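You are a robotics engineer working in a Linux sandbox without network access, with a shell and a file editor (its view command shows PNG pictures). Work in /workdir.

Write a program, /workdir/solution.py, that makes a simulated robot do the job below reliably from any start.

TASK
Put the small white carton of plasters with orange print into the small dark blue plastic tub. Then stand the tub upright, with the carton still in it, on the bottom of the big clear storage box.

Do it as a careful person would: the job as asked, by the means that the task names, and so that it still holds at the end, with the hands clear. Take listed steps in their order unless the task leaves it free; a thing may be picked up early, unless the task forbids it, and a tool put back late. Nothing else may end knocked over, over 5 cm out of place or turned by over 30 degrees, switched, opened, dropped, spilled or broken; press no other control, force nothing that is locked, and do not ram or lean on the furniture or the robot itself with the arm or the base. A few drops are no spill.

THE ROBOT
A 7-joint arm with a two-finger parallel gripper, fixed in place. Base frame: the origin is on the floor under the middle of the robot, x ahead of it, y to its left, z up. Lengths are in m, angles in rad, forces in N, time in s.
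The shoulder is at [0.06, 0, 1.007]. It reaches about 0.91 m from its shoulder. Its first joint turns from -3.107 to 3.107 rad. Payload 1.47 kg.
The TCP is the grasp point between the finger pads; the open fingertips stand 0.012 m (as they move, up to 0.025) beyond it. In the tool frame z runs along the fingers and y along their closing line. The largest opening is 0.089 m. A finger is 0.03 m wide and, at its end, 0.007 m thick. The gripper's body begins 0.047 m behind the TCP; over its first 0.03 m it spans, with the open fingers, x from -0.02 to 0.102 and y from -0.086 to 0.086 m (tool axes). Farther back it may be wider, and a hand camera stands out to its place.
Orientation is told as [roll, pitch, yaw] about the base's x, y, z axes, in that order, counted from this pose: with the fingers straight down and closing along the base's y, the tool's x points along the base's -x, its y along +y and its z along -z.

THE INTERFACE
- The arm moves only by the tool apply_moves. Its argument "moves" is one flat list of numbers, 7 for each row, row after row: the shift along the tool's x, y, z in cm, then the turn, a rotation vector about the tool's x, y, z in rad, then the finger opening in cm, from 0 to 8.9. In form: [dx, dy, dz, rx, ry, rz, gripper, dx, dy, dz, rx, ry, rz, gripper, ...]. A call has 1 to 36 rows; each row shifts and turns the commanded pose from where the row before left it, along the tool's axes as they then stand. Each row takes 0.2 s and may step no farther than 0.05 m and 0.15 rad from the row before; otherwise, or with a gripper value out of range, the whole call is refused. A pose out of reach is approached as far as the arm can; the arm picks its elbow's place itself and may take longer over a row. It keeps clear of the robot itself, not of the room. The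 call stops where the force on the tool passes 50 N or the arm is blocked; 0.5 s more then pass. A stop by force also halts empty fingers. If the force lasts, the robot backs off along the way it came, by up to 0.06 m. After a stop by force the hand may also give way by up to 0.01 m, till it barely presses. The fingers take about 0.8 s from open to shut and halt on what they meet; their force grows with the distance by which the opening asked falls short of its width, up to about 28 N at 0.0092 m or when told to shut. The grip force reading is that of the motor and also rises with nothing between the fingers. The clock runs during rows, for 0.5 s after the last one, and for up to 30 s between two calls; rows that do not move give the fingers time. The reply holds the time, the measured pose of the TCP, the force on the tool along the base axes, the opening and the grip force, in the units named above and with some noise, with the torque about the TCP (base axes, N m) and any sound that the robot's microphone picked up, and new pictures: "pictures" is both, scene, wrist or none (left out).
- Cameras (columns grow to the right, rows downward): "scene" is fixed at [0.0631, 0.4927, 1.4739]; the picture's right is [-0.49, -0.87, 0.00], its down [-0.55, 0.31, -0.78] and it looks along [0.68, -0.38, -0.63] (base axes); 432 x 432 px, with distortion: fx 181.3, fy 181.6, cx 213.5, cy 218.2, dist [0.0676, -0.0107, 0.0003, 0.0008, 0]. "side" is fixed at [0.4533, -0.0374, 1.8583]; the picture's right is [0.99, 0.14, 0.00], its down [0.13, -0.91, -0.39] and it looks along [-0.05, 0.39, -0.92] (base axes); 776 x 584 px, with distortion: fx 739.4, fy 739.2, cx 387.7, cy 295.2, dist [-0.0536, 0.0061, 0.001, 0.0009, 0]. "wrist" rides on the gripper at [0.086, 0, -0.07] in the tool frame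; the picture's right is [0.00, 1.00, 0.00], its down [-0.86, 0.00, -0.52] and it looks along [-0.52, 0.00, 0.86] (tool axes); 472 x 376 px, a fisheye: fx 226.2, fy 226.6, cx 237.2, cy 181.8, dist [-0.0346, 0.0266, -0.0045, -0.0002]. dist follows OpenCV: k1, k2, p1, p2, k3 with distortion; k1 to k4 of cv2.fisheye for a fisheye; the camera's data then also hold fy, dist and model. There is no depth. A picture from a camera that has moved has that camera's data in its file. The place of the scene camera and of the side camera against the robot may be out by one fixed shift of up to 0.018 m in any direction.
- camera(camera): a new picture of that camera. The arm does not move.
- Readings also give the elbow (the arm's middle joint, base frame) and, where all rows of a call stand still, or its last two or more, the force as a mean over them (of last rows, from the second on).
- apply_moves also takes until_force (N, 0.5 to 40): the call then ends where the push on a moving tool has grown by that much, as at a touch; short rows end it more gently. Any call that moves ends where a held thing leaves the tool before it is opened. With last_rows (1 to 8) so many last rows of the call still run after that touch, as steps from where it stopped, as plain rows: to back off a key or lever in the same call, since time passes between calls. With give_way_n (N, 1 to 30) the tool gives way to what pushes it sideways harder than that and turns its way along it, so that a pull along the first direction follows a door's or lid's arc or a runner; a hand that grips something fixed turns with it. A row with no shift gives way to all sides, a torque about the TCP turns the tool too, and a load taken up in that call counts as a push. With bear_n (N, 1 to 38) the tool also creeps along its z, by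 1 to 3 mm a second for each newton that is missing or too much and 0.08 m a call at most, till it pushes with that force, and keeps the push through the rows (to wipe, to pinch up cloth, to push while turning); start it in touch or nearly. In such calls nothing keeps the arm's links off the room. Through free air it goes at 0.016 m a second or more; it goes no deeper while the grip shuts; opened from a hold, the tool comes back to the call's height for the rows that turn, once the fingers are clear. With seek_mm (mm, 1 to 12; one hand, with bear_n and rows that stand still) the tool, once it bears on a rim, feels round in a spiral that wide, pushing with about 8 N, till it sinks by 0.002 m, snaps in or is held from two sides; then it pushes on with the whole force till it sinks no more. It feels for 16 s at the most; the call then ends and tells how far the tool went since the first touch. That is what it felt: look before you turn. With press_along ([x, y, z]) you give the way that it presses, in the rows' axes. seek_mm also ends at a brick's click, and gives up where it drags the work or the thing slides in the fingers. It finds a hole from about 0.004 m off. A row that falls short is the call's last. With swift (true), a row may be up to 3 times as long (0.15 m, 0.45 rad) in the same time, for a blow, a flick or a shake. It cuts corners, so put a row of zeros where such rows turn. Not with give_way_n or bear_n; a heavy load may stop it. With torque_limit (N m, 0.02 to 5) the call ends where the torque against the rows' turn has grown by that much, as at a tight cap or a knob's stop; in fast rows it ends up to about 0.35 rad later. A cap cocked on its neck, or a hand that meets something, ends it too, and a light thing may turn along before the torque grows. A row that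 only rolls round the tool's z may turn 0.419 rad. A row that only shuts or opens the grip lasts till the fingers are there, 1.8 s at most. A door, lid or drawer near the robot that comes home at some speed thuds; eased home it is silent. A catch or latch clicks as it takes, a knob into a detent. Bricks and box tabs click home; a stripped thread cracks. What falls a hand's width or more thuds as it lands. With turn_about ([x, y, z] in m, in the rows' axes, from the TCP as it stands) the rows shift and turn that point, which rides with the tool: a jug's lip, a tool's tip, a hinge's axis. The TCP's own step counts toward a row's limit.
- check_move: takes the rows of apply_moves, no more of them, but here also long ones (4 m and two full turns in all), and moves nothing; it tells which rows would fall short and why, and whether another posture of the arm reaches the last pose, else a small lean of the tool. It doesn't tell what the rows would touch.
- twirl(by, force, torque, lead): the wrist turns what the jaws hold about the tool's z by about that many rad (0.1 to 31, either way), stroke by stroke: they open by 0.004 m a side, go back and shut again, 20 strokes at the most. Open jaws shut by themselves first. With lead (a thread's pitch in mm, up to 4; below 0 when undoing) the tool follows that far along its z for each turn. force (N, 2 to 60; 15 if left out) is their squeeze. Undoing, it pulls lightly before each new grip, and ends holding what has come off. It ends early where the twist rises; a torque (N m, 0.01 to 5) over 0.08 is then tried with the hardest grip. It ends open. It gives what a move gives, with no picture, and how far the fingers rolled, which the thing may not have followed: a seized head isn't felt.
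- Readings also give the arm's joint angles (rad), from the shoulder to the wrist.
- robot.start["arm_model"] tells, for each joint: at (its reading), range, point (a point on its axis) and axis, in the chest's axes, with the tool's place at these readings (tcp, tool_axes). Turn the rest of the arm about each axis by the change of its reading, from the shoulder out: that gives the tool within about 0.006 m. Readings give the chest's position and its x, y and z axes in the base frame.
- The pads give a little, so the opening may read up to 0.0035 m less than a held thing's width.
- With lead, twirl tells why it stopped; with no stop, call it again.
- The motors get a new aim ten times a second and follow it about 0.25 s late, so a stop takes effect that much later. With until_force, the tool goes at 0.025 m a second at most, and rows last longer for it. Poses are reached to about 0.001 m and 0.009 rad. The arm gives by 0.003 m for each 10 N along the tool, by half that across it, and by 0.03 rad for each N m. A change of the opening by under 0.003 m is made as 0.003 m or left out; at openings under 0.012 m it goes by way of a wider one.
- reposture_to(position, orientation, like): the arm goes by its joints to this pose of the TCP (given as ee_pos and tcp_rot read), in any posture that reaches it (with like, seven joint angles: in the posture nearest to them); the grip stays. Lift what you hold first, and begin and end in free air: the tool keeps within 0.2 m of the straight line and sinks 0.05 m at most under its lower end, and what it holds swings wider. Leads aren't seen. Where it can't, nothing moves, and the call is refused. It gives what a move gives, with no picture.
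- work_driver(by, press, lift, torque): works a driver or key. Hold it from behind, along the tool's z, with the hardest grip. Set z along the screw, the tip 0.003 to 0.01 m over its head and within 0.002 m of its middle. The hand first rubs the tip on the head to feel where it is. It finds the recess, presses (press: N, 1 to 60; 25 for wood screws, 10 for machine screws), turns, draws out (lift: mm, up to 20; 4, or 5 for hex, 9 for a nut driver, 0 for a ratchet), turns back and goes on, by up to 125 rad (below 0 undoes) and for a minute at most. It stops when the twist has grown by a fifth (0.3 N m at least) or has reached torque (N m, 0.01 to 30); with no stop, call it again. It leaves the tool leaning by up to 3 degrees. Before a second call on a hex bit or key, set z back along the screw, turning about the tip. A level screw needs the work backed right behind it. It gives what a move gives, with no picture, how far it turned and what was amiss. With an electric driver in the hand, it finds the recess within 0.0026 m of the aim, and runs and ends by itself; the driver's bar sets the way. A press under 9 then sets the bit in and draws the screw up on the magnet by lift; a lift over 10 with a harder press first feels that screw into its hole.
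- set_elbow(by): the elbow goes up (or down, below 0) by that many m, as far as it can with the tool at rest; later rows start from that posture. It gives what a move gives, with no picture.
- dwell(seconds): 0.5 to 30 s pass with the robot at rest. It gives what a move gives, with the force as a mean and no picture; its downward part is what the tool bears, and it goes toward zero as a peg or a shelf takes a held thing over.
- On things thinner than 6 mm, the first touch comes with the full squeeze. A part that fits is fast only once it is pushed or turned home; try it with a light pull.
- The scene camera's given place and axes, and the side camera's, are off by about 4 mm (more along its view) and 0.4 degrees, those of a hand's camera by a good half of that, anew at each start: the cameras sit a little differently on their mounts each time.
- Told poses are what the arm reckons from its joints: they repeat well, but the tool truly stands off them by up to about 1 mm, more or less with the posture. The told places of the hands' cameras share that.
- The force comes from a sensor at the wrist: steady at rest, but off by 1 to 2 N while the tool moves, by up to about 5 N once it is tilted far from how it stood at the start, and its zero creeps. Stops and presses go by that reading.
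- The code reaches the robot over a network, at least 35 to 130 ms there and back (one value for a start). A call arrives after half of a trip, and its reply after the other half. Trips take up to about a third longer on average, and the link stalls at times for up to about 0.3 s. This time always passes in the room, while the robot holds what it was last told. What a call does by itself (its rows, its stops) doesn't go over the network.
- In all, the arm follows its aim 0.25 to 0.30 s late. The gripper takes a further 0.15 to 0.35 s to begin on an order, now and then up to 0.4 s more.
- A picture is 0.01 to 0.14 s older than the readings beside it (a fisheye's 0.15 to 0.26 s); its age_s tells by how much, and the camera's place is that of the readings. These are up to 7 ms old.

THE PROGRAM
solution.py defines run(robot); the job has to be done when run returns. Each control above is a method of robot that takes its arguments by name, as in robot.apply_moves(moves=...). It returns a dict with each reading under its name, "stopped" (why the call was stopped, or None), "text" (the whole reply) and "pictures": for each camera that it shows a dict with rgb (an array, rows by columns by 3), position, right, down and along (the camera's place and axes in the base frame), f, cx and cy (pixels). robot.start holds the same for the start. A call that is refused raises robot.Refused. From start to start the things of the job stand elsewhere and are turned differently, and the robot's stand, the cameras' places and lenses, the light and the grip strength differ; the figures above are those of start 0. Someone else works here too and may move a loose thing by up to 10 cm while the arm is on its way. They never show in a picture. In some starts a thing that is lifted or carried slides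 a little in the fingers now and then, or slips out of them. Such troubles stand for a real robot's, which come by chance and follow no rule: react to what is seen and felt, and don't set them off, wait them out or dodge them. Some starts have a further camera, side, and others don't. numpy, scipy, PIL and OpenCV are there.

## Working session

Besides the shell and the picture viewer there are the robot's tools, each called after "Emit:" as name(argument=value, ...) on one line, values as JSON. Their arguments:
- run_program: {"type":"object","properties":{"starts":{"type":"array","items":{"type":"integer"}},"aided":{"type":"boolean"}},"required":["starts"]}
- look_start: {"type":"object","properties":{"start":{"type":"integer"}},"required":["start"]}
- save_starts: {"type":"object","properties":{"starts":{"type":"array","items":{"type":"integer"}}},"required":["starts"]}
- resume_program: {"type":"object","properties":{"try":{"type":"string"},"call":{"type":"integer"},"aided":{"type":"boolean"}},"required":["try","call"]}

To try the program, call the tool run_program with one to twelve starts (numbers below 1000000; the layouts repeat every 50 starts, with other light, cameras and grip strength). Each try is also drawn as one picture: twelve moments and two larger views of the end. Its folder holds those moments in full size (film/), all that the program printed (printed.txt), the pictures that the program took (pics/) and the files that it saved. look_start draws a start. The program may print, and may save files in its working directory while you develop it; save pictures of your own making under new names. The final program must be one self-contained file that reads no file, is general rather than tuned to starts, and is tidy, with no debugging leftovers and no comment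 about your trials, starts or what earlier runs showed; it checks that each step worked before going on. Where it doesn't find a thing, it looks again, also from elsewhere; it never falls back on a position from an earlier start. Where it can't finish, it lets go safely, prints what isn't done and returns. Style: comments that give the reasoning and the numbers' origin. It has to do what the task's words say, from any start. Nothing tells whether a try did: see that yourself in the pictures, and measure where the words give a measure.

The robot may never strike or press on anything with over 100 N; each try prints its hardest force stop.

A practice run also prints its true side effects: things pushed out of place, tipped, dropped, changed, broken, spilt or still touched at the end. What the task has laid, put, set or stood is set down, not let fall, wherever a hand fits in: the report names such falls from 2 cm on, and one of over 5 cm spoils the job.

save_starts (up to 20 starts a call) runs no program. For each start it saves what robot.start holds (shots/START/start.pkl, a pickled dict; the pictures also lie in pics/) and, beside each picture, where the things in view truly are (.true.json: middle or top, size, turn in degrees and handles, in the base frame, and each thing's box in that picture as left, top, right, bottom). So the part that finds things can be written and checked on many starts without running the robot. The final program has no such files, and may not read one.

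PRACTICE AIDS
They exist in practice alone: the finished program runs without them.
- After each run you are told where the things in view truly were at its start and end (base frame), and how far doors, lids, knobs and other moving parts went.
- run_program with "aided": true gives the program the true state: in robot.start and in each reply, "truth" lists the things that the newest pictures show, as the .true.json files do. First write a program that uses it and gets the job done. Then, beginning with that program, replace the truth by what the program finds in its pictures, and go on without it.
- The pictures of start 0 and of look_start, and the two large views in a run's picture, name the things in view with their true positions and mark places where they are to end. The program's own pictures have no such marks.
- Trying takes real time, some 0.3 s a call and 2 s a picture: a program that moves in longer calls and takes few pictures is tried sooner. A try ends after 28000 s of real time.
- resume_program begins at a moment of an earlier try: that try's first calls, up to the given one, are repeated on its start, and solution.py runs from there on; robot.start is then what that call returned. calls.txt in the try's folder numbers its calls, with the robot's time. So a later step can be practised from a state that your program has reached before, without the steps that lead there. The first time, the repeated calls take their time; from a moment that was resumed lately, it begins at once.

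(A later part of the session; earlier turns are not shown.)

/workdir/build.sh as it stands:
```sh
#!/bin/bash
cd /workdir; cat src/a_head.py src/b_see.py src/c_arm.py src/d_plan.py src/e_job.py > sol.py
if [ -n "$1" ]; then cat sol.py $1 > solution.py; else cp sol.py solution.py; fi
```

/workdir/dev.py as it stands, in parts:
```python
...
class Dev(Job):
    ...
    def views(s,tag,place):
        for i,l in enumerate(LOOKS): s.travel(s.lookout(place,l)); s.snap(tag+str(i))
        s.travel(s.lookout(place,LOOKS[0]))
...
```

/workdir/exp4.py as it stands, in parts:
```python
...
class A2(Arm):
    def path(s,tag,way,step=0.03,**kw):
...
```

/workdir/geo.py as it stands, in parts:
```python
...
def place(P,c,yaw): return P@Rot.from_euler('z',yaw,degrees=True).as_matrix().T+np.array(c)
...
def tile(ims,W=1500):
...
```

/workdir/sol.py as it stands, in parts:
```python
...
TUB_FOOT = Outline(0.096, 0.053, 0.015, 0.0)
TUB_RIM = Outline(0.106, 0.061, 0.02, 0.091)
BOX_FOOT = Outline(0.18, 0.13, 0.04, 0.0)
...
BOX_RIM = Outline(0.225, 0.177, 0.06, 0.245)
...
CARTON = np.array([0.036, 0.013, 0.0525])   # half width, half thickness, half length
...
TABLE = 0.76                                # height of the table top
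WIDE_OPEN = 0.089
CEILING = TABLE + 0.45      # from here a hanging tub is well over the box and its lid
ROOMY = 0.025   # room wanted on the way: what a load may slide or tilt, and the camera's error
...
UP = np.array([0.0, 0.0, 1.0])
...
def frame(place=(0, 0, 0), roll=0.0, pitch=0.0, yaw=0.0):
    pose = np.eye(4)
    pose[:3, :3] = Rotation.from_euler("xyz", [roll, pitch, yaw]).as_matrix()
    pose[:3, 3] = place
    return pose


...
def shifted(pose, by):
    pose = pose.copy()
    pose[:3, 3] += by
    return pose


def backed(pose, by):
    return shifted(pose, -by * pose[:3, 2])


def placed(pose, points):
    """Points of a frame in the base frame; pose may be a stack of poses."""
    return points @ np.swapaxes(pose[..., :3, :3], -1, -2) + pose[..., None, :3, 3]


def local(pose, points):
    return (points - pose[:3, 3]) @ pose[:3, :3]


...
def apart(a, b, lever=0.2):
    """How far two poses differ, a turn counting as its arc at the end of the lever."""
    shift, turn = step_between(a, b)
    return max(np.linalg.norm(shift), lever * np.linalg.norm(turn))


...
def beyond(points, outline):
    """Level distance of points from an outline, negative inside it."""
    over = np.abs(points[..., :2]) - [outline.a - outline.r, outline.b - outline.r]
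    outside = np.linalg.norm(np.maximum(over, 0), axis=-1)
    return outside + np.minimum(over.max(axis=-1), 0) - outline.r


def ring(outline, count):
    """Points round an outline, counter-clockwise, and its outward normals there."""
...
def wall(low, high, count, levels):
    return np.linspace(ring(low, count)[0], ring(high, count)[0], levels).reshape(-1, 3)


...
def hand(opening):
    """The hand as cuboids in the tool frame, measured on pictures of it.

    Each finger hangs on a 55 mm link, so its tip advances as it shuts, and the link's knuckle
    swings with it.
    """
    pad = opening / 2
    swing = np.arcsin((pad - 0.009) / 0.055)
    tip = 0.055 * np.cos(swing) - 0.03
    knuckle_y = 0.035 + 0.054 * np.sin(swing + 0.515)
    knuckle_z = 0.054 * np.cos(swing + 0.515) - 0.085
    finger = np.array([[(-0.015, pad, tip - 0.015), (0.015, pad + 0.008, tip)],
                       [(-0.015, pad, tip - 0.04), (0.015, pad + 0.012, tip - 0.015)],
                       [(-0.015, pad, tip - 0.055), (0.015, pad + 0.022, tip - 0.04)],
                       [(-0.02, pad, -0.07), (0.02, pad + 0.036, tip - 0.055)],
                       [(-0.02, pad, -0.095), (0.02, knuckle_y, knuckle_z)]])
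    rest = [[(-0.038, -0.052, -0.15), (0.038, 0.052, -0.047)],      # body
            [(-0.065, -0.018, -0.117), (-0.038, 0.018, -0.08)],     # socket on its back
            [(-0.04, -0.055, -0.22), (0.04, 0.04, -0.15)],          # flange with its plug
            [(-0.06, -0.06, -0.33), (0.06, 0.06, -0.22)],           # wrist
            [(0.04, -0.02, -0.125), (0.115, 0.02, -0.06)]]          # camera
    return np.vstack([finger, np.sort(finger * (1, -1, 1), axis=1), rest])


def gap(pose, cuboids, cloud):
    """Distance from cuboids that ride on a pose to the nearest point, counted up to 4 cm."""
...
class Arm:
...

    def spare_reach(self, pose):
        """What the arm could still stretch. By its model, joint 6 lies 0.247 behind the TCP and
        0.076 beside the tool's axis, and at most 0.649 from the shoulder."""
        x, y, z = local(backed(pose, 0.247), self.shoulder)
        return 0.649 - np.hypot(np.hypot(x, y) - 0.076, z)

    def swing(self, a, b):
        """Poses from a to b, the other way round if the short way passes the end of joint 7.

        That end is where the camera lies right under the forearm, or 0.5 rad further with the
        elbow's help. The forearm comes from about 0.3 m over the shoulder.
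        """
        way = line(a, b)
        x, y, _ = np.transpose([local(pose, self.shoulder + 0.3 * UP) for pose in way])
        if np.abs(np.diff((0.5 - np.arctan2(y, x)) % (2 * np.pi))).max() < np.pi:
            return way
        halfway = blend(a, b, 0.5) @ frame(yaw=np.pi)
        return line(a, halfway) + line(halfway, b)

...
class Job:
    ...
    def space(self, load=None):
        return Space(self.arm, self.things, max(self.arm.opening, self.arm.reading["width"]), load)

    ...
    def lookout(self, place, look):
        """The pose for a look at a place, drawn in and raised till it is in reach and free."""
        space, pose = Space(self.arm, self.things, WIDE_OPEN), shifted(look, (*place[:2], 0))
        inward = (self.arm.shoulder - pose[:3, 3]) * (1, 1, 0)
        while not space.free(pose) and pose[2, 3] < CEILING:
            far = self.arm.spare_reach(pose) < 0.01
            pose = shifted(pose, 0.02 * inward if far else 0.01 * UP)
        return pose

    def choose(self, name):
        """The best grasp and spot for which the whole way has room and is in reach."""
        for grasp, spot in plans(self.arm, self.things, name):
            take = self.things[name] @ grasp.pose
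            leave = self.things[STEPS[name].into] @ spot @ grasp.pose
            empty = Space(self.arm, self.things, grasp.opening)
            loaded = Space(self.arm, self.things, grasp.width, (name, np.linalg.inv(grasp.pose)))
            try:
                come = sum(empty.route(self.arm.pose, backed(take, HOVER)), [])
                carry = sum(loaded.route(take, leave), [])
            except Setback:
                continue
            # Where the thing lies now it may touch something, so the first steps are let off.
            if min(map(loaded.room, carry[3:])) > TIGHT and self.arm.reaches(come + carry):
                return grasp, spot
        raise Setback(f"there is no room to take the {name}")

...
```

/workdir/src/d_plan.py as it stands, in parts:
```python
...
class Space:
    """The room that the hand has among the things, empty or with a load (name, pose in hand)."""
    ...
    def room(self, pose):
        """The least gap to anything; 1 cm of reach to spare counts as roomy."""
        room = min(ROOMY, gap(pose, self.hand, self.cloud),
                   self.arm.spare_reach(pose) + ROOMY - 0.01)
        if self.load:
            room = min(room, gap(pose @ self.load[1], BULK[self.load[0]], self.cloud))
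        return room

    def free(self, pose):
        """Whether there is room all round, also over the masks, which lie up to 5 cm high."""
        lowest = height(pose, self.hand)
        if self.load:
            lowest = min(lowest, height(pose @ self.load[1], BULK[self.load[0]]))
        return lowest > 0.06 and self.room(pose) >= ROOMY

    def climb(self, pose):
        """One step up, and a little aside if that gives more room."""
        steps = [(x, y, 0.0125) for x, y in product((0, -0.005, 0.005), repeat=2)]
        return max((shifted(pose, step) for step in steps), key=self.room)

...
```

```bash
cd /workdir && python - <<'E'
s=open('src/c_arm.py').read()
a=s.index('    def spare_reach'); b=s.index('    def swing')
s=s[:a]+'''    def drawn_in(self, pose):
        """The pose, moved level toward the shoulder till it is 1 cm inside the arm's reach.

        By the arm's model, joint 6 lies 0.247 behind the TCP and 0.076 beside the tool's axis,
        and at most 0.649 from the shoulder.
        """
        inward = (self.shoulder - pose[:3, 3]) * (1, 1, 0)
        for share in np.arange(0, 1, 0.004):
            x, y, z = local(backed(shifted(pose, share * inward), 0.247), self.shoulder)
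            if np.hypot(np.hypot(x, y) - 0.076, z) < 0.639:
                break
        return shifted(pose, share * inward)

'''+s[b:]
open('src/c_arm.py','w').write(s)
s=open('src/d_plan.py').read()
s=s.replace('''        """The least gap to anything; 1 cm of reach to spare counts as roomy."""
        room = min(ROOMY, gap(pose, self.hand, self.cloud),
                   self.arm.spare_reach(pose) + ROOMY - 0.01)
''','''        """The least gap to anything, counted up to ROOMY."""
        room = min(ROOMY, gap(pose, self.hand, self.cloud))
''')
s=s.replace("return max((shifted(pose, step) for step in steps), key=self.room)","return max((self.arm.drawn_in(shifted(pose, step)) for step in steps), key=self.room)")
open('src/d_plan.py','w').write(s)
s=open('src/e_job.py').read()
a=s.index('        space, pose = Space(self.arm, self.things, WIDE_OPEN)'); b=s.index('    def choose')
s=s[:a]+'''        space = Space(self.arm, self.things, WIDE_OPEN)
        pose = self.arm.drawn_in(shifted(look, (*place[:2], 0)))
        while not space.free(pose) and pose[2, 3] < CEILING:
            pose = space.climb(pose)
        return pose

'''+s[b:]
open('src/e_job.py','w').write(s)
s=open('src/a_head.py').read()
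s=s.replace("[(-0.038, -0.052, -0.15), (0.038, 0.052, -0.047)]","[(-0.038, -0.049, -0.15), (0.038, 0.049, -0.047)]")
open('src/a_head.py','w').write(s)
E
cat > src/b_see.py <<'E'
# ------------------------------------------------------------------------------------- seeing

class View:
    """A picture of the wrist camera, prepared for fitting shapes to it."""

    BINS = 16   # of edge directions

    def __init__(self, picture, masks):
        """masks: (pose, cuboids) of what rides on the hand and hides the scene."""
        self.picture = picture
        self.eye = np.asarray(picture["position"], float)
        self.axes = np.array([picture["right"], picture["down"], picture["along"]], float)
        rgb = cv2.GaussianBlur(picture["rgb"].astype(np.float32), (0, 0), 1.0)
        self.size = np.array(rgb.shape[1::-1])
        self.valid = self._unhidden(masks)
        self.rgb = rgb
        self.to_edge = self._edge_distances(rgb)

    def _unhidden(self, masks):
        """The pixels inside the lens's round field whose rays pass all the cuboids."""
        p = self.picture
        u, v = np.meshgrid((np.arange(self.size[0]) - p["cx"]) / p["f"],
                           (np.arange(self.size[1]) - p["cy"]) / p["fy"])
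        angle = np.hypot(u, v)     # to within the lens's 2 % of distortion
        rays = np.dstack([u * np.sinc(angle / np.pi), v * np.sinc(angle / np.pi), np.cos(angle)])
        valid = angle < 1.0
        for pose, cuboids in masks:
            along = rays @ (self.axes @ pose[:3, :3]) + 1e-9
            for corners in cuboids - local(pose, self.eye):
                ends = corners[:, None, None] / along
                enter, leave = ends.min(axis=0).max(axis=-1), ends.max(axis=0).min(axis=-1)
                valid &= (enter > leave) | (enter < 0)
        return cv2.erode(valid.astype(np.uint8), np.ones((7, 7)), borderValue=0) > 0

    def _edge_distances(self, rgb):
        """For each direction of rising brightness, every pixel's distance to such an edge.

        The logarithm makes contrast independent of exposure; its offset keeps the grain of dark
        parts down. Canny's limits are steps of about 6 and 10 %.
        """
        level = np.log(rgb + 40)
        dx, dy = (cv2.Sobel(level, -1, *order) / 8 for order in ((1, 0), (0, 1)))
        strongest = np.hypot(dx, dy).argmax(axis=2)[..., None]
        dx, dy = (np.take_along_axis(d, strongest, 2)[..., 0] for d in (dx, dy))
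        edges = cv2.Canny((dx * 1e4).astype(np.int16), (dy * 1e4).astype(np.int16), 130, 220,
                          L2gradient=True) > 0
        self.edges = edges
        direction = np.arctan2(dy, dx)
        return np.array([cv2.distanceTransform(
            (~(edges & (np.cos(direction - angle) > np.cos(0.4)))).astype(np.uint8), cv2.DIST_L2, 5)
            for angle in np.arange(self.BINS) * 2 * np.pi / self.BINS])

    def pixels(self, points):
        p, k = self.picture, self.picture["dist"]
        seen = (points - self.eye) @ self.axes.T
        aside = np.hypot(seen[..., 0], seen[..., 1]) + 1e-9
        angle = np.arctan2(aside, seen[..., 2])
        radius = angle * np.polyval([*k[::-1], 1], angle ** 2)
        return seen[..., :2] * (radius / aside)[..., None] * (p["f"], p["fy"]) + (p["cx"], p["cy"])


E
./build.sh; cat > data.py <<'E'
import pickle,glob,numpy as np
from sol import *
def load():
    D=[]
    for d in sorted(glob.glob('/workdir/runs/*')):
        n=d.split('/')[-1]
        if glob.glob(d+'/pics.pkl'):
            for e in pickle.load(open(d+'/pics.pkl','rb')):
                if e['truth']: D.append(dict(run=n,tag=e['tag'],pic=e['pic'],T=e['truth'],w=e['reading']['width']))
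        elif glob.glob(d+'/log.pkl') and n>'005':
            T={}
            for tag,cam,o in pickle.load(open(d+'/log.pkl','rb')):
                T=dict(T); T.update({t['name']:t for t in o['truth'] if t['name']!='face mask' and 'centre' in t})
                w={'pre':.05,'entry':.026,'lifted':.026,'held':.026,'down':.026,'put':.038,'free':.038,'pre2':.035,'end':.02,'dropped':.06}.get(tag,.003 if tag in('held2','lifted2','raised','overbox','down2') else .089)
                if cam=='wrist': D.append(dict(run=n,tag=tag,pic=o['pictures']['wrist'],T=T,w=w))
    first={}
    for e in D:
        t=first.setdefault(e['run'],e['T']['small plastic tub']['centre']); e['box']=frame((t[0]+.057,t[1]+.217,TABLE),yaw=np.radians(-1))
    return D
def toolpose(p):
    r,d,a=(np.array(p[k]) for k in('right','down','along')); s,c=0.5165,0.8563
    T=np.eye(4); x=-c*d-s*a; z=-s*d+c*a; T[:3,:3]=np.c_[x,r,z]; T[:3,3]=np.array(p['position'])-0.086*x+0.07*z; return T
def view(e): 
    if 'v' not in e: e['v']=View(e['pic'],[(toolpose(e['pic']),hand(e['w']))])
    return e['v']
def true(e):
    t=e['T']['small plastic tub']; c=e['T']['box of plasters']
    return dict(box=e['box'],tub=frame((*t['centre'][:2],t['centre'][2]-0.0452),yaw=np.radians(t['yaw'])),carton=frame(c['centre'],np.radians(c['tilt']),0,np.radians(c['yaw'])))
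E
cat > v/t5.py <<'E'
import sys,time; sys.path.insert(0,'/workdir')
from data import *
from geo import tile
D=load(); print(len(D),sorted({e['tag'] for e in D}))
ims=[]
for run,tag in(('009_start1','look'),('009_start2','lying0'),('006_start3','over'),('006_start7','over'),('010_start2','in1'),('006_start3','pre')):
    e=[e for e in D if e['run']==run and e['tag']==tag][0]; t=time.time(); v=view(e); t=time.time()-t
    im=cv2.resize(e['pic']['rgb'][:,:,::-1].copy(),None,fx=1.4,fy=1.4); E=cv2.resize(v.edges.astype(np.uint8),im.shape[1::-1],interpolation=0)>0; M=cv2.resize(v.valid.astype(np.uint8),im.shape[1::-1],interpolation=0)>0
    im[E]=(0,255,0); im[~M]=im[~M]//2+np.array([0,0,90],np.uint8); ims.append(im)
print(t); cv2.imwrite('v/a.png',tile(ims,2000))
E
python v/t5.py
```

```text
359 ['after0', 'after1', 'after2', 'before0', 'before1', 'before2', 'down', 'down2', 'dropped', 'end', 'entry', 'free', 'held', 'held2', 'in0', 'in1', 'in2', 'lifted', 'lifted2', 'look', 'lookA', 'lookA2', 'lost', 'lying0', 'lying1', 'lying2', 'near_box', 'near_carton', 'near_tub', 'over', 'overbox', 'pre', 'pre2', 'put', 'raised', 'stand0', 'stand1', 'stand2', 'toppled', 'x']
0.565638542175293
```

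View /workdir/v/a.png

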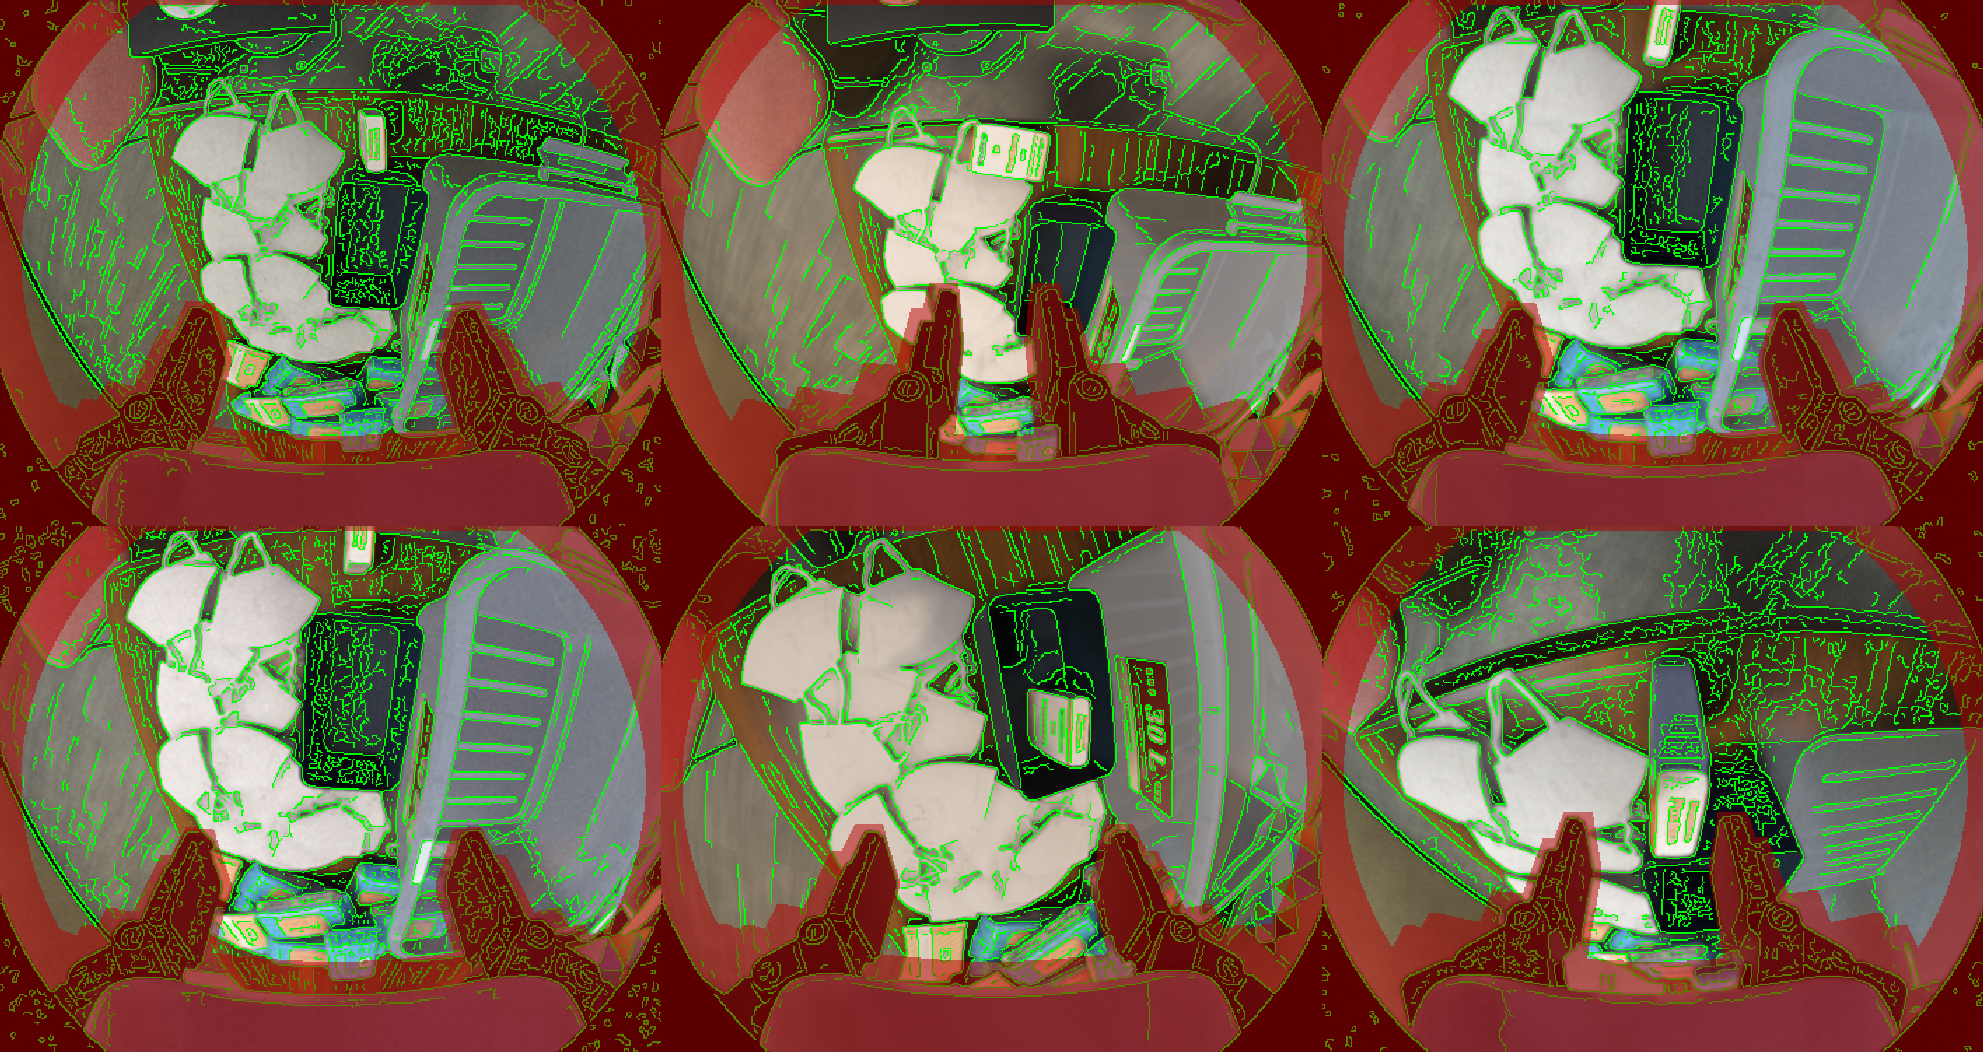

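```bash
cd /workdir && cat > src/b_see.py <<'E'
# ------------------------------------------------------------------------------------- seeing

class View:
    """A picture of the wrist camera, prepared for fitting shapes to it."""

    BINS = 16   # of edge directions

    def __init__(self, picture, riders):
        """riders: (pose, cuboids) of the hand and its load, which hide part of the scene."""
        self.picture = picture
        self.eye = np.asarray(picture["position"], float)
        self.axes = np.array([picture["right"], picture["down"], picture["along"]], float)
        rgb = cv2.GaussianBlur(picture["rgb"].astype(np.float32), (0, 0), 1.0)
        self.valid = self._unhidden(rgb.shape[:2], riders)
        # The brightest things about are white, so they give the exposure and the colour cast.
        rgb /= np.percentile(rgb[self.valid], 98, axis=0).astype(np.float32) + 1
        self.to_edge = self._edge_distances(rgb)
        red, _, blue = np.moveaxis(rgb, 2, 0)
        self.pale = np.clip((red - 0.3) / 0.25, 0, 1)
        self.dark = np.clip((0.4 - red) / 0.15, 0, 1) * np.clip((blue - red + 0.08) / 0.05, 0, 1)

    def _unhidden(self, shape, riders):
        """The pixels inside the lens's round field whose rays pass all the cuboids."""
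        p = self.picture
        u, v = np.meshgrid((np.arange(shape[1]) - p["cx"]) / p["f"],
                           (np.arange(shape[0]) - p["cy"]) / p["fy"])
        angle = np.hypot(u, v)     # to within the lens's 2 % of distortion
        rays = np.dstack([u * np.sinc(angle / np.pi), v * np.sinc(angle / np.pi), np.cos(angle)])
        valid = angle < 1.03
        for pose, cuboids in riders:
            along = np.moveaxis(rays @ self.axes @ pose[:3, :3], 2, 0) + 1e-9
            for corners in cuboids - local(pose, self.eye):
                low, high = corners[:, :, None, None] / along
                enter, leave = np.minimum(low, high).max(axis=0), np.maximum(low, high).min(axis=0)
                valid &= (enter > leave) | (enter < 0)
        return cv2.erode(valid.astype(np.uint8), np.ones((5, 5)), borderValue=0) > 0

    def _edge_distances(self, rgb):
        """For each direction of rising brightness, every pixel's distance to such an edge.

        Edges count from a slope of about 1 % of white per pixel: over the pictures' grain, and
        under that of the box's ribs seen through its wall.
        """
        dx, dy = (cv2.Sobel(rgb, -1, *order) / 8 for order in ((1, 0), (0, 1)))
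        strongest = np.hypot(dx, dy).argmax(axis=2)[..., None]
        dx, dy = (np.take_along_axis(d, strongest, 2)[..., 0] for d in (dx, dy))
        edges = cv2.Canny((dx * 1e4).astype(np.int16), (dy * 1e4).astype(np.int16), 90, 150,
                          L2gradient=True) > 0
        self.edges = edges
        direction = np.arctan2(dy, dx)
        return np.array([cv2.distanceTransform(
            (~edges | (np.cos(direction - angle) < np.cos(0.4))).astype(np.uint8), cv2.DIST_L2, 5)
            for angle in np.arange(self.BINS) * 2 * np.pi / self.BINS])

    def pixels(self, points):
        p = self.picture
        seen = (points - self.eye) @ self.axes.T
        aside = np.hypot(seen[..., 0], seen[..., 1]) + 1e-9
        angle = np.arctan2(aside, seen[..., 2])
        radius = angle * np.polyval([*p["dist"][::-1], 1], angle ** 2)
        return seen[..., :2] * (radius / aside)[..., None] * (p["f"], p["fy"]) + (p["cx"], p["cy"])

    def _index(self, pixels):
        """Rows and columns; what is outside the picture lands on its border, which is invalid."""
        at = np.clip(np.rint(pixels), 0, np.array(self.valid.shape[::-1]) - 1).astype(int)
        return at[..., 1], at[..., 0]

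    def shade(self, layer, points):
        """A layer's values at the points, and which of them are in view."""
        at = self._index(self.pixels(points))
        return layer[at], self.valid[at]

    def edge(self, starts, ends, blur, either_way=False):
        """How well, from 0 to 1, an edge of the picture runs along each stroke, brighter to its
        right; blur is the miss in pixels that halves this. Also which strokes are in view."""
        a, b = self.pixels(starts), self.pixels(ends)
        at = self._index((a + b) / 2)
        heading = np.arctan2(b[..., 1] - a[..., 1], b[..., 0] - a[..., 0])
        rising = np.rint(heading / (2 * np.pi) * self.BINS).astype(int) + self.BINS // 4
        miss = self.to_edge[(rising % self.BINS, *at)]
        if either_way:
            miss = np.minimum(miss, self.to_edge[((rising + self.BINS // 2) % self.BINS, *at)])
        return 1 / (1 + (miss / blur) ** 2), self.valid[at]

    def eye_in(self, poses):
        return np.einsum("ni,nij->nj", self.eye - poses[:, :3, 3], poses[:, :3, :3])


def tally(values, counts):
    """The sum of the values that count, and their number, for each pose."""
    return np.array([(values * counts).sum(axis=1), counts.sum(axis=1)], float)


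def silhouette(view, poses, foot, rim, count):
    """Strokes round a tapering container as the view sees it, counter-clockwise: the foot's
    outline where the wall faces the camera, else the rim's."""
    (low, normal), (high, _) = ring(foot, count), ring(rim, count)
    stroke = 0.003 * np.cross(UP, normal)
    facing = ((view.eye_in(poses)[:, None] - high) * np.cross(stroke, high - low)).sum(axis=2) > 0
    points = np.where(facing[..., None], low, high)
    return placed(poses, points - stroke), placed(poses, points + stroke)


def tub_cues(view, poses, blur, detail, things):
    """The tub is darker than all round it, and dark and bluish just inside its rim."""
    outline = view.edge(*silhouette(view, poses, TUB_FOOT, TUB_RIM, 16 * detail), blur)
    inside = ring(TUB_RIM, 8 * detail)[0] * (0.92, 0.86, 1)
    return tally(*outline), tally(*view.shade(view.dark, placed(poses, inside)))


def box_cues(view, poses, blur, detail, things):
    """The clear box shows by its outline and by six bright ribs, 12 mm wide, across its floor."""
    outline = view.edge(*silhouette(view, poses, BOX_FOOT, BOX_RIM, 16 * detail), blur, True)
    middle, side, y = np.array(list(product(0.0514 * np.arange(-2.5, 3), (-1, 1),
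                                            np.linspace(-0.099, 0.099, 2 * detail + 1)[1::2]))).T
    flanks = np.c_[middle + 0.006 * side, y, np.full(len(y), 0.001)]
    stroke = np.outer(side, (0, -0.003, 0))
    ribs = view.edge(placed(poses, flanks - stroke), placed(poses, flanks + stroke), blur)
    return tally(*outline), tally(*ribs)


def carton_cues(view, poses, blur, detail, things):
    """The carton shows the edges of the faces turned to the camera, and its top is pale."""
    sides = np.array(list(product((-1, 1), repeat=2)))
    marks, strokes = [], []
    for axis, count in enumerate(np.ceil(CARTON / 0.04 * detail).astype(int)):
        for at, side in product(np.linspace(-1, 1, 2 * count + 1)[1::2], sides):
            marks.append(np.insert(side.astype(float), axis, at))
            strokes.append(0.003 * np.eye(3)[axis])
    marks, strokes = np.array(marks), np.array(strokes)
    points = marks * CARTON
    eye = view.eye_in(poses)[:, None]
    shown = ((np.abs(marks) == 1) & (eye * marks > CARTON)).any(axis=2)
    if "tub" in things:
        shown &= ~behind_wall(view, things["tub"], placed(poses, points))
    match, in_view = view.edge(placed(poses, points - strokes), placed(poses, points + strokes),
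                               blur, True)
    upward = poses[:, 2, :3]
    top = (np.abs(upward) == np.abs(upward).max(axis=1, keepdims=True))[:, None]
    spots = np.array([(0.7, 0.6, 0.7), (-0.7, 0.6, 0.3), (0.3, -0.6, -0.7), (-0.7, -0.6, -0.7),
                      (0.7, -0.6, -0.3), (-0.3, 0.6, 0.7), (0, 0, 0)])
    face = np.where(top, np.sign(upward)[:, None], spots) * CARTON
    return tally(match, in_view & shown), tally(*view.shade(view.pale, placed(poses, face)))


def behind_wall(view, tub, points):
    """Which points the tub's wall hides: those below its rim whose line of sight changes sides."""
    points, eye = local(tub, points), local(tub, view.eye)
    below = TUB_RIM.z - points[..., 2:]
    at_rim = points + (eye - points) * below / (eye[2] - points[..., 2:])
    return (below[..., 0] > 0) & ((beyond(points, TUB_RIM) < 0) != (beyond(at_rim, TUB_RIM) < 0))


CUES = {"box": box_cues, "tub": tub_cues, "carton": carton_cues}


def score(name, views, poses, things, blur=1.5, detail=4):
    """How well each pose explains the views, from 0 to 1: the product of its two cues.

    A few misses are added to each cue, so that a pose mostly out of view cannot score well.
    """
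    (hits, counts), (more_hits, more_counts) = sum(
        np.array(CUES[name](view, poses, blur, detail, things)) for view in views)
    return hits / (counts + detail) * more_hits / (more_counts + 0.5)


E
./build.sh; cat > v/t6.py <<'E'
import sys,time; sys.path.insert(0,'/workdir')
from data import *
from collections import defaultdict
D=load(); S=defaultdict(list); rng=np.random.default_rng(0)
for e in D:
    if e['tag'] not in('look','lookA','over','pre','put','stand0','stand1','lying0','lying1','in0','in1','end','entry','overbox','near_tub','near_carton','near_box'): continue
    v=view(e); W=true(e); row=[]
    for n in('box','tub','carton'):
        P=np.repeat(W[n][None],60,0); P[1:,:3,3]+=rng.normal(size=(59,3))*0.002
        c=np.array(CUES[n](v,P,1.5,4,W)); s=c[0,0]/(c[0,1]+4); k=(s*c[1,0]/(c[1,1]+.5)).argmax(); row+=[s[k],c[1,0,k]/(c[1,1,k]+.5)]
    S[e['tag']].append(row); del e['v']
for t,r in S.items(): print('%-12s'%t,len(r),'mean',np.round(np.mean(r,0),2),'min',np.round(np.min(r,0),2))
E
python v/t6.py
```

```text
over         22 mean [0.55 0.66 0.69 0.98 0.56 0.92] min [0.46 0.61 0.62 0.98 0.35 0.89]
pre          48 mean [0.52 0.76 0.58 0.98 0.55 0.93] min [0.29 0.22 0.38 0.95 0.25 0.93]
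entry        22 mean [0.03 0.33 0.59 0.83 0.45 0.79] min [0.   0.22 0.45 0.78 0.32 0.57]
put          22 mean [0.04 0.28 0.51 0.95 0.6  0.92] min [0.01 0.14 0.43 0.92 0.5  0.92]
overbox      21 mean [0.3  0.19 0.59 0.97 0.27 0.  ] min [0.26 0.08 0.43 0.96 0.09 0.  ]
end          10 mean [0.71 0.26 0.75 0.98 0.63 0.93] min [0.6  0.21 0.67 0.98 0.58 0.93]
lookA        4 mean [0.51 0.63 0.64 0.98 0.6  0.93] min [0.42 0.45 0.56 0.98 0.49 0.93]
look         4 mean [0.58 0.66 0.67 0.98 0.61 0.93] min [0.51 0.6  0.61 0.98 0.58 0.93]
stand0       4 mean [0.56 0.75 0.68 0.98 0.61 0.93] min [0.5  0.63 0.67 0.98 0.58 0.93]
stand1       4 mean [0.42 0.49 0.65 0.98 0.64 0.93] min [0.37 0.45 0.59 0.98 0.6  0.93]
lying0       4 mean [0.45 0.42 0.51 0.93 0.56 0.81] min [0.35 0.17 0.38 0.78 0.35 0.43]
lying1       4 mean [0.41 0.34 0.65 0.98 0.53 0.9 ] min [0.34 0.24 0.49 0.98 0.14 0.81]
near_carton  1 mean [0.09 0.18 0.39 0.95 0.52 0.91] min [0.09 0.18 0.39 0.95 0.52 0.91]
near_tub     2 mean [0.14 0.32 0.6  0.89 0.51 0.8 ] min [0.09 0.11 0.59 0.79 0.41 0.67]
in0          1 mean [0.54 0.94 0.61 0.98 0.66 0.93] min [0.54 0.94 0.61 0.98 0.66 0.93]
in1          1 mean [0.42 0.43 0.57 0.98 0.64 0.93] min [0.42 0.43 0.57 0.98 0.64 0.93]
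near_box     1 mean [0.42 0.49 0.65 0.96 0.41 0.  ] min [0.42 0.49 0.65 0.96 0.41 0.  ]
```

```bash
cd /workdir && cat >> data.py <<'E'
def overlay(e,W,names=('box','tub','carton'),sc=2,edges=True,crop=None):
    v=view(e); im=(255*(e['pic']['rgb'][:,:,::-1]/255.)**0.7).astype(np.uint8); im=cv2.resize(im,None,fx=sc,fy=sc,interpolation=cv2.INTER_CUBIC)
    if edges:
        ys,xs=np.nonzero(v.edges); im[ys*sc+sc//2,xs*sc+sc//2]=(255,255,0)
    old=v.edge; A=[]
    def spy(a,b,blur,either_way=False):
        m,ok=old(a,b,blur,either_way)
        for q,x in zip(v.pixels((a+b)/2)[0],m[0]):
            q=(q+0.5)*sc-0.5; A.append(q); cv2.circle(im,(int(round(q[0])),int(round(q[1]))),2,(0,int(255*x),int(255*(1-x))),-1)
        return m,ok
    v.edge=spy
    for n in names:
        if W.get(n) is not None: CUES[n](v,W[n][None],1.5,4,W)
    v.edge=old
    if crop and A:
        A=np.array(A); lo=np.maximum(A.min(0)-crop,0).astype(int); hi=(A.max(0)+crop).astype(int); im=im[lo[1]:hi[1],lo[0]:hi[0]].copy()
    cv2.putText(im,e['run'][4:]+' '+e['tag'],(3,12),0,0.45,(0,255,255),1)
    return im
E
cat > v/t7.py <<'E'
import sys,time; sys.path.insert(0,'/workdir')
from data import *
from geo import tile
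D=load(); ims=[]
for run,tag in(('009_start1','stand0'),('009_start2','stand1'),('006_start3','put'),('006_start7','end')):
    e=[e for e in D if e['run']==run and e['tag']==tag][0]; ims.append(overlay(e,true(e))[:620])
cv2.imwrite('v/a.png',tile(ims,1900))
E
python v/t7.py
```

```text
(no output)
```

View /workdir/v/a.png

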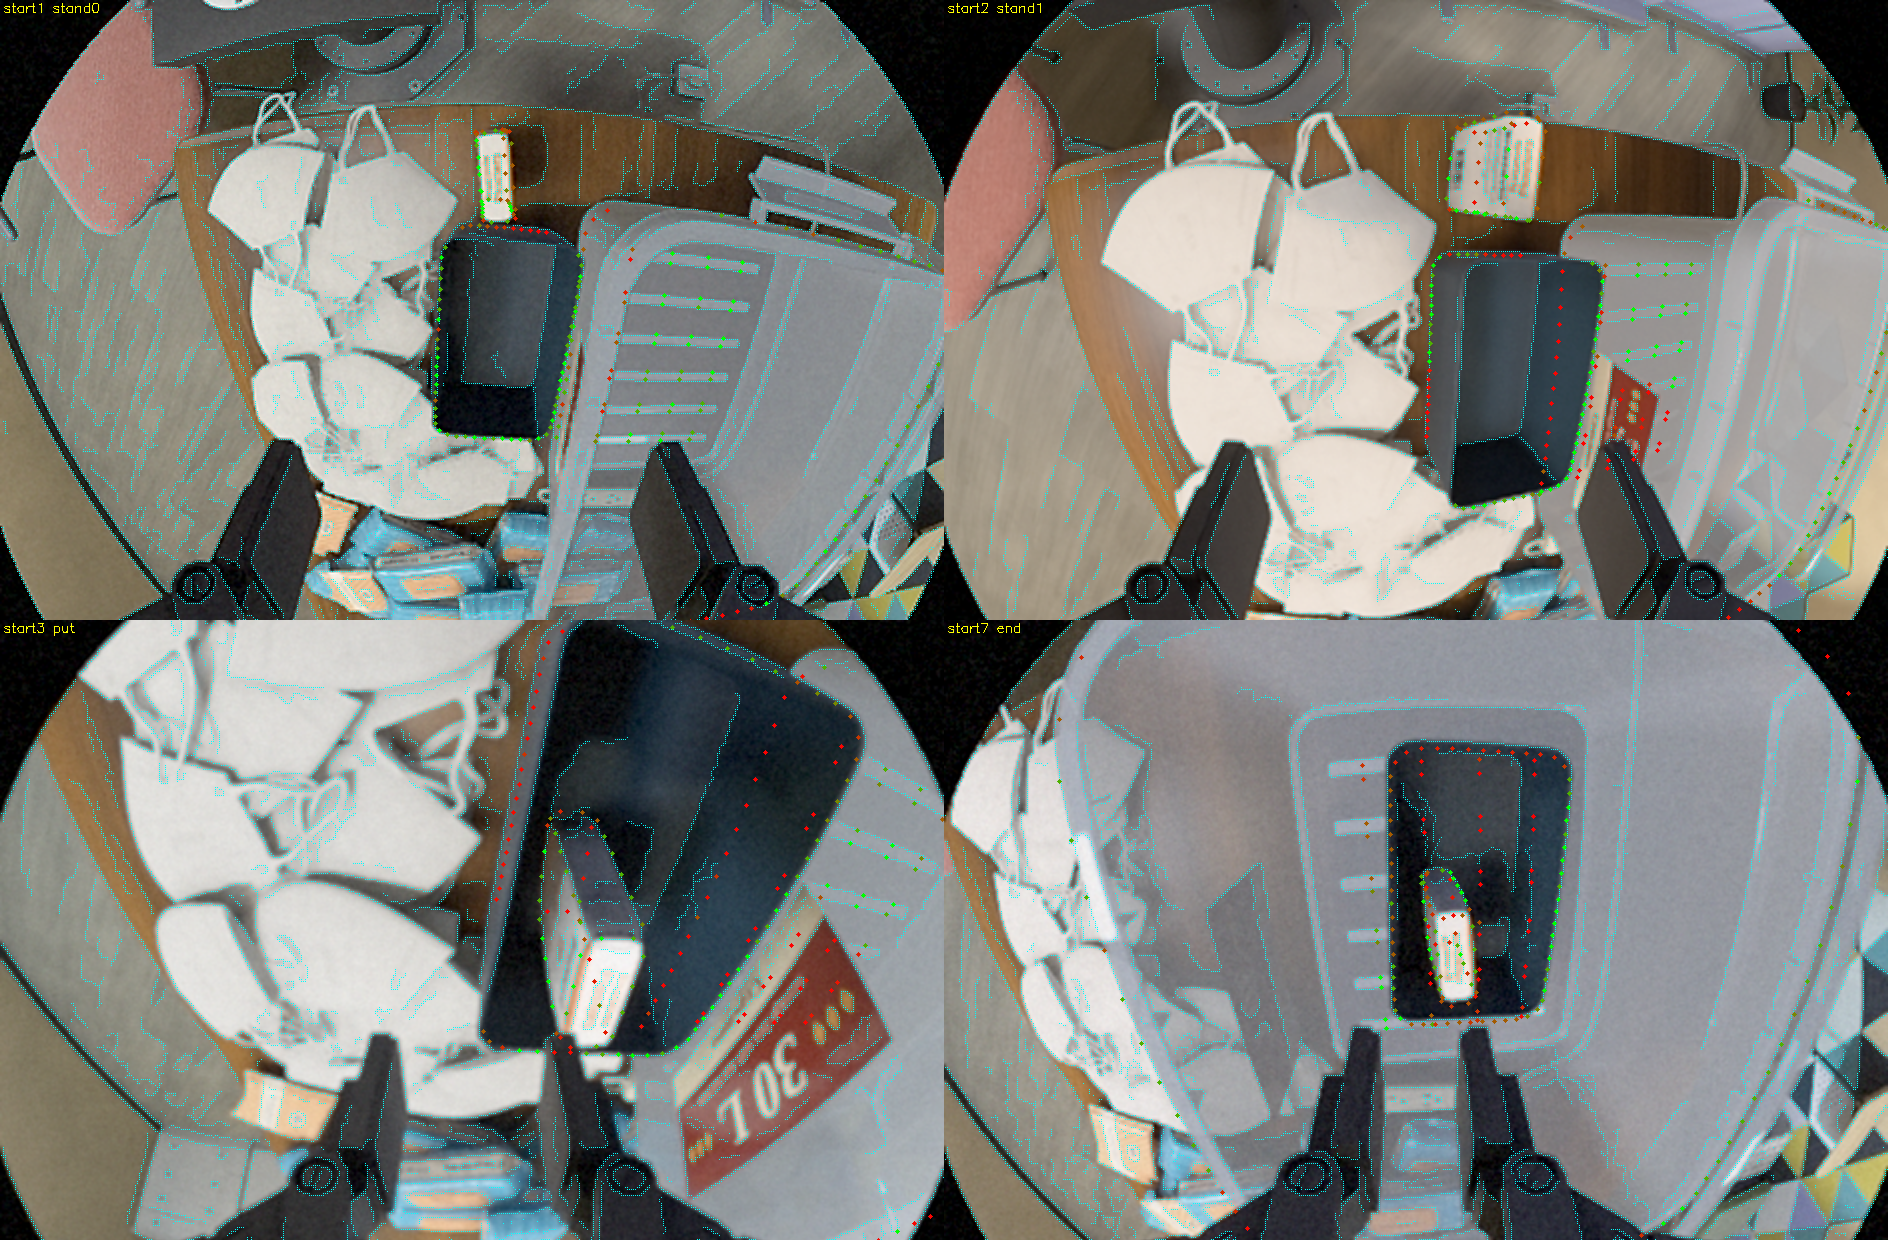

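```bash
cd /workdir && python - <<'E'
s=open('src/b_see.py').read()
a=s.index('def box_cues'); b=s.index('def carton_cues')
s=s[:a]+'''def box_cues(view, poses, blur, detail, things):
    """The clear box shows by its outline and by six bright ribs, 12 mm wide and 51 mm apart,
    across its floor. What lies behind the dark tub doesn't count."""
    middle, side, y = np.array(list(product(0.0514 * np.arange(-2.5, 3), (-1, 1),
                                            np.linspace(-0.099, 0.099, 2 * detail + 1)[1::2]))).T
    flanks = np.c_[middle + 0.006 * side, y, np.full(len(y), 0.001)]
    stroke = np.outer(side, (0, -0.003, 0))
    ribs = placed(poses, flanks - stroke), placed(poses, flanks + stroke)
    outline = silhouette(view, poses, BOX_FOOT, BOX_RIM, 16 * detail)
    cues = []
    for (starts, ends), either_way in ((outline, True), (ribs, False)):
        match, in_view = view.edge(starts, ends, blur, either_way)
        cues.append(tally(match, in_view * (1 - 0.9 * view.shade(view.dark, starts)[0])))
    return cues


'''+s[b:]
s=s.replace('''    shown = ((np.abs(marks) == 1) & (eye * marks > CARTON)).any(axis=2)
    if "tub" in things:
        shown &= ~behind_wall(view, things["tub"], placed(poses, points))''','''    # An edge between two faces in view is white on white and often faint, so it counts less.
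    faces = ((np.abs(marks) == 1) & (eye * marks > CARTON)).sum(axis=2)
    shown = np.array([0, 1, 0.4])[faces]
    if "tub" in things:
        shown *= ~behind_wall(view, things["tub"], placed(poses, points))''')
s=s.replace("tally(match, in_view & shown)","tally(match, in_view * shown)")
a=s.index('CUES = {')
s=s[:a]+'''def resting(roll=0.0, pitch=0.0, raised=0.0):
    """The carton, turned so, with its lowest corner that far over the table."""
    pose = frame(roll=roll, pitch=pitch)
    return shifted(pose, (TABLE + raised + np.abs(pose[2, :3]) @ CARTON) * UP)


# rests: how the thing may lie, likeliest first. grid: the search's step, which it can still pull
# in. fair: the least score that counts as found. sure: a score that ends the search.
Shape = namedtuple("Shape", "cues rests grid fair sure")
SHAPES = {
    "box": Shape(box_cues, [frame(TABLE * UP)], (0.012, 0.1), 0.2, 0.3),
    "tub": Shape(tub_cues, [frame(TABLE * UP)], (0.015, 0.15), 0.4, 0.5),
    "carton": Shape(carton_cues,
                    [resting(), resting(np.pi / 2, raised=0.004), resting(pitch=np.pi / 2),
                     resting(np.pi / 2, raised=0.025), resting(0.5), resting(-0.5), resting(1.05),
                     resting(-1.05)], (0.01, 0.2), 0.45, 0.6),
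}


def score(name, views, poses, things, blur=1.5, detail=4):
    """How well each pose explains the views, from 0 to 1: the product of its two cues.

    A few misses are added to each cue, so that a pose mostly out of view cannot score well.
    """
    (hits, counts), (more_hits, more_counts) = sum(
        np.array(SHAPES[name].cues(view, poses, blur, detail, things)) for view in views)
    return hits / (counts + detail) * more_hits / (more_counts + detail / 4)


def nudged(pose, changes):
    """The pose changed by each row: a shift, and a rotation vector about its own origin."""
    poses = np.tile(pose, (len(changes), 1, 1))
    poses[:, :3, 3] += changes[:, :3]
    poses[:, :3, :3] = Rotation.from_rotvec(changes[:, 3:]).as_matrix() @ pose[:3, :3]
    return poses


def refine(name, views, pose, things, spread):
    """The best (score, pose) near a pose: draw changes, and close in on the best of them."""
    draw = np.random.default_rng(0)
    mean, scatter = np.zeros(6), np.diag(np.square(spread))
    for blur in np.geomspace(4, 1.5, 8):
        changes = draw.multivariate_normal(mean, scatter, 120)
        best = changes[np.argsort(score(name, views, nudged(pose, changes), things, blur))[-15:]]
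        mean, scatter = best.mean(axis=0), 0.3 * scatter + 0.9 * np.cov(best.T)
    poses = nudged(pose, mean[None])
    return score(name, views, poses, things)[0], poses[0]


def candidates(name, views, rest, things):
    """The likeliest few distinct poses on a grid over the table that the first view shows."""
    step, turn = SHAPES[name].grid
    ticks = np.arange(-0.36, 0.36, step)
    x, y, _ = views[0].eye
    changes = np.zeros((len(ticks) ** 2, 6))
    changes[:, :2] = np.array(list(product(x + 0.2 + ticks, y + ticks)))
    poses = []
    for yaw in np.arange(0, np.pi, turn):
        changes[:, 5] = yaw
        grid = nudged(rest, changes)
        poses.extend(grid[np.argsort(score(name, views[:1], grid, things, 4, 1))[-100:]])
    poses, picked = np.array(poses), []
    for pose in poses[np.argsort(-score(name, views, poses, things, 3, 2))[:100]]:
        if len(picked) < 5 and all(apart(pose, other, 0.05) > 0.025 for other in picked):
            picked.append(pose)
    return picked


LEVEL = (0.008, 0.008, 0.002, 0, 0, 0.07)       # spreads for a thing that rests as supposed,
TILTED = (0.004, 0.004, 0.006, 0.13, 0.13, 0.05)    # and for one that may be propped up


def locate(name, views, things):
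    """The thing's pose as the views show it, or None. Where it last was is tried first."""
    shape, best = SHAPES[name], (0, None)
    for rest in [None] * (name in things) + shape.rests:
        for seed in [things[name]] if rest is None else candidates(name, views, rest, things):
            fit = refine(name, views, seed, things, LEVEL)
            if name != "box" and len(views) > 1:
                # More freedom always fits a little better, so a tilt has to earn a tenth more.
                merit, pose = refine(name, views, fit[1], things, TILTED)
                fit = (merit, pose) if merit > 1.1 * fit[0] else fit
            best = max(best, fit, key=lambda pair: pair[0])
        if best[0] > shape.sure:
            break
    locate.last = best
    return best[1] if best[0] > shape.fair else None


'''
open('src/b_see.py','w').write(s)
s=open('data.py').read().replace("CUES[n](","SHAPES[n].cues("); open('data.py','w').write(s)
E
./build.sh; cat > v/t8.py <<'E'
import sys,time; sys.path.insert(0,'/workdir')
import sol
from data import *
D=load(); E=[e for e in D if e['tag'] in('stand0','stand1','in0','in1','before1','before2','look')]+[e for e in D if e['tag'] in('put','over','end')][::4]
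print(len(E))
def fitall(name,P=None):
    return [refine(name,[view(e)],true(e)[name] if P is None else P[i],true(e),(0.003,0.003,0.002,0,0,0.01))[1] for i,e in enumerate(E)]
rng=np.random.default_rng(1); J=np.zeros((25,6)); J[1:,:3]=rng.normal(size=(24,3))*0.0008
def tot(name,P): return np.mean([score(name,[view(e)],nudged(p,J),true(e)).max() for e,p in zip(E,P)])
for name,pars in(('tub',('TUB_FOOT','TUB_RIM')),('box',('BOX_FOOT','BOX_RIM'))):
  for it in range(2):
    P=fitall(name); best=tot(name,P); print(name,best)
    for par in pars:
        for f in('a','b','r','z'):
            for sg in(1,-1):
                while True:
                    old=getattr(sol,par); setattr(sol,par,old._replace(**{f:round(getattr(old,f)+sg*(0.003 if f in'rz' else 0.001),4)})); s=tot(name,P)
                    if s>best+0.0005: best=s
                    else: setattr(sol,par,old); break
    print(best,[getattr(sol,p) for p in pars])
for it in range(2):
    P=fitall('carton'); best=tot('carton',P); print(best)
    for k in range(3):
        for sg in(1,-1):
            while True:
                sol.CARTON[k]+=sg*0.0005; s=tot('carton',P)
                if s>best+0.0005: best=s
                else: sol.CARTON[k]-=sg*0.0005; break
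    print(best,sol.CARTON)
E
time python v/t8.py
```

```text
36
tub 0.6556321906076669
0.6565624457710864 [Outline(a=0.096, b=0.053, r=0.015, z=0.0), Outline(a=0.105, b=0.061, r=0.02, z=0.091)]
tub 0.6648421473638657
0.6648421473638657 [Outline(a=0.096, b=0.053, r=0.015, z=0.0), Outline(a=0.105, b=0.061, r=0.02, z=0.091)]
box 0.37423824943398365
0.39953070602725493 [Outline(a=0.185, b=0.13, r=0.04, z=0.0), Outline(a=0.225, b=0.177, r=0.06, z=0.245)]
box 0.41236704824367165
0.4189486543347174 [Outline(a=0.187, b=0.131, r=0.04, z=0.0), Outline(a=0.225, b=0.177, r=0.06, z=0.245)]
0.6188014270519235
0.6296264834764983 [0.0355 0.0125 0.052 ]
0.6435097154659012
0.6443194515550079 [0.0355 0.0125 0.0515]
real	0m45.429s
user	0m42.038s
sys	0m3.627s
```

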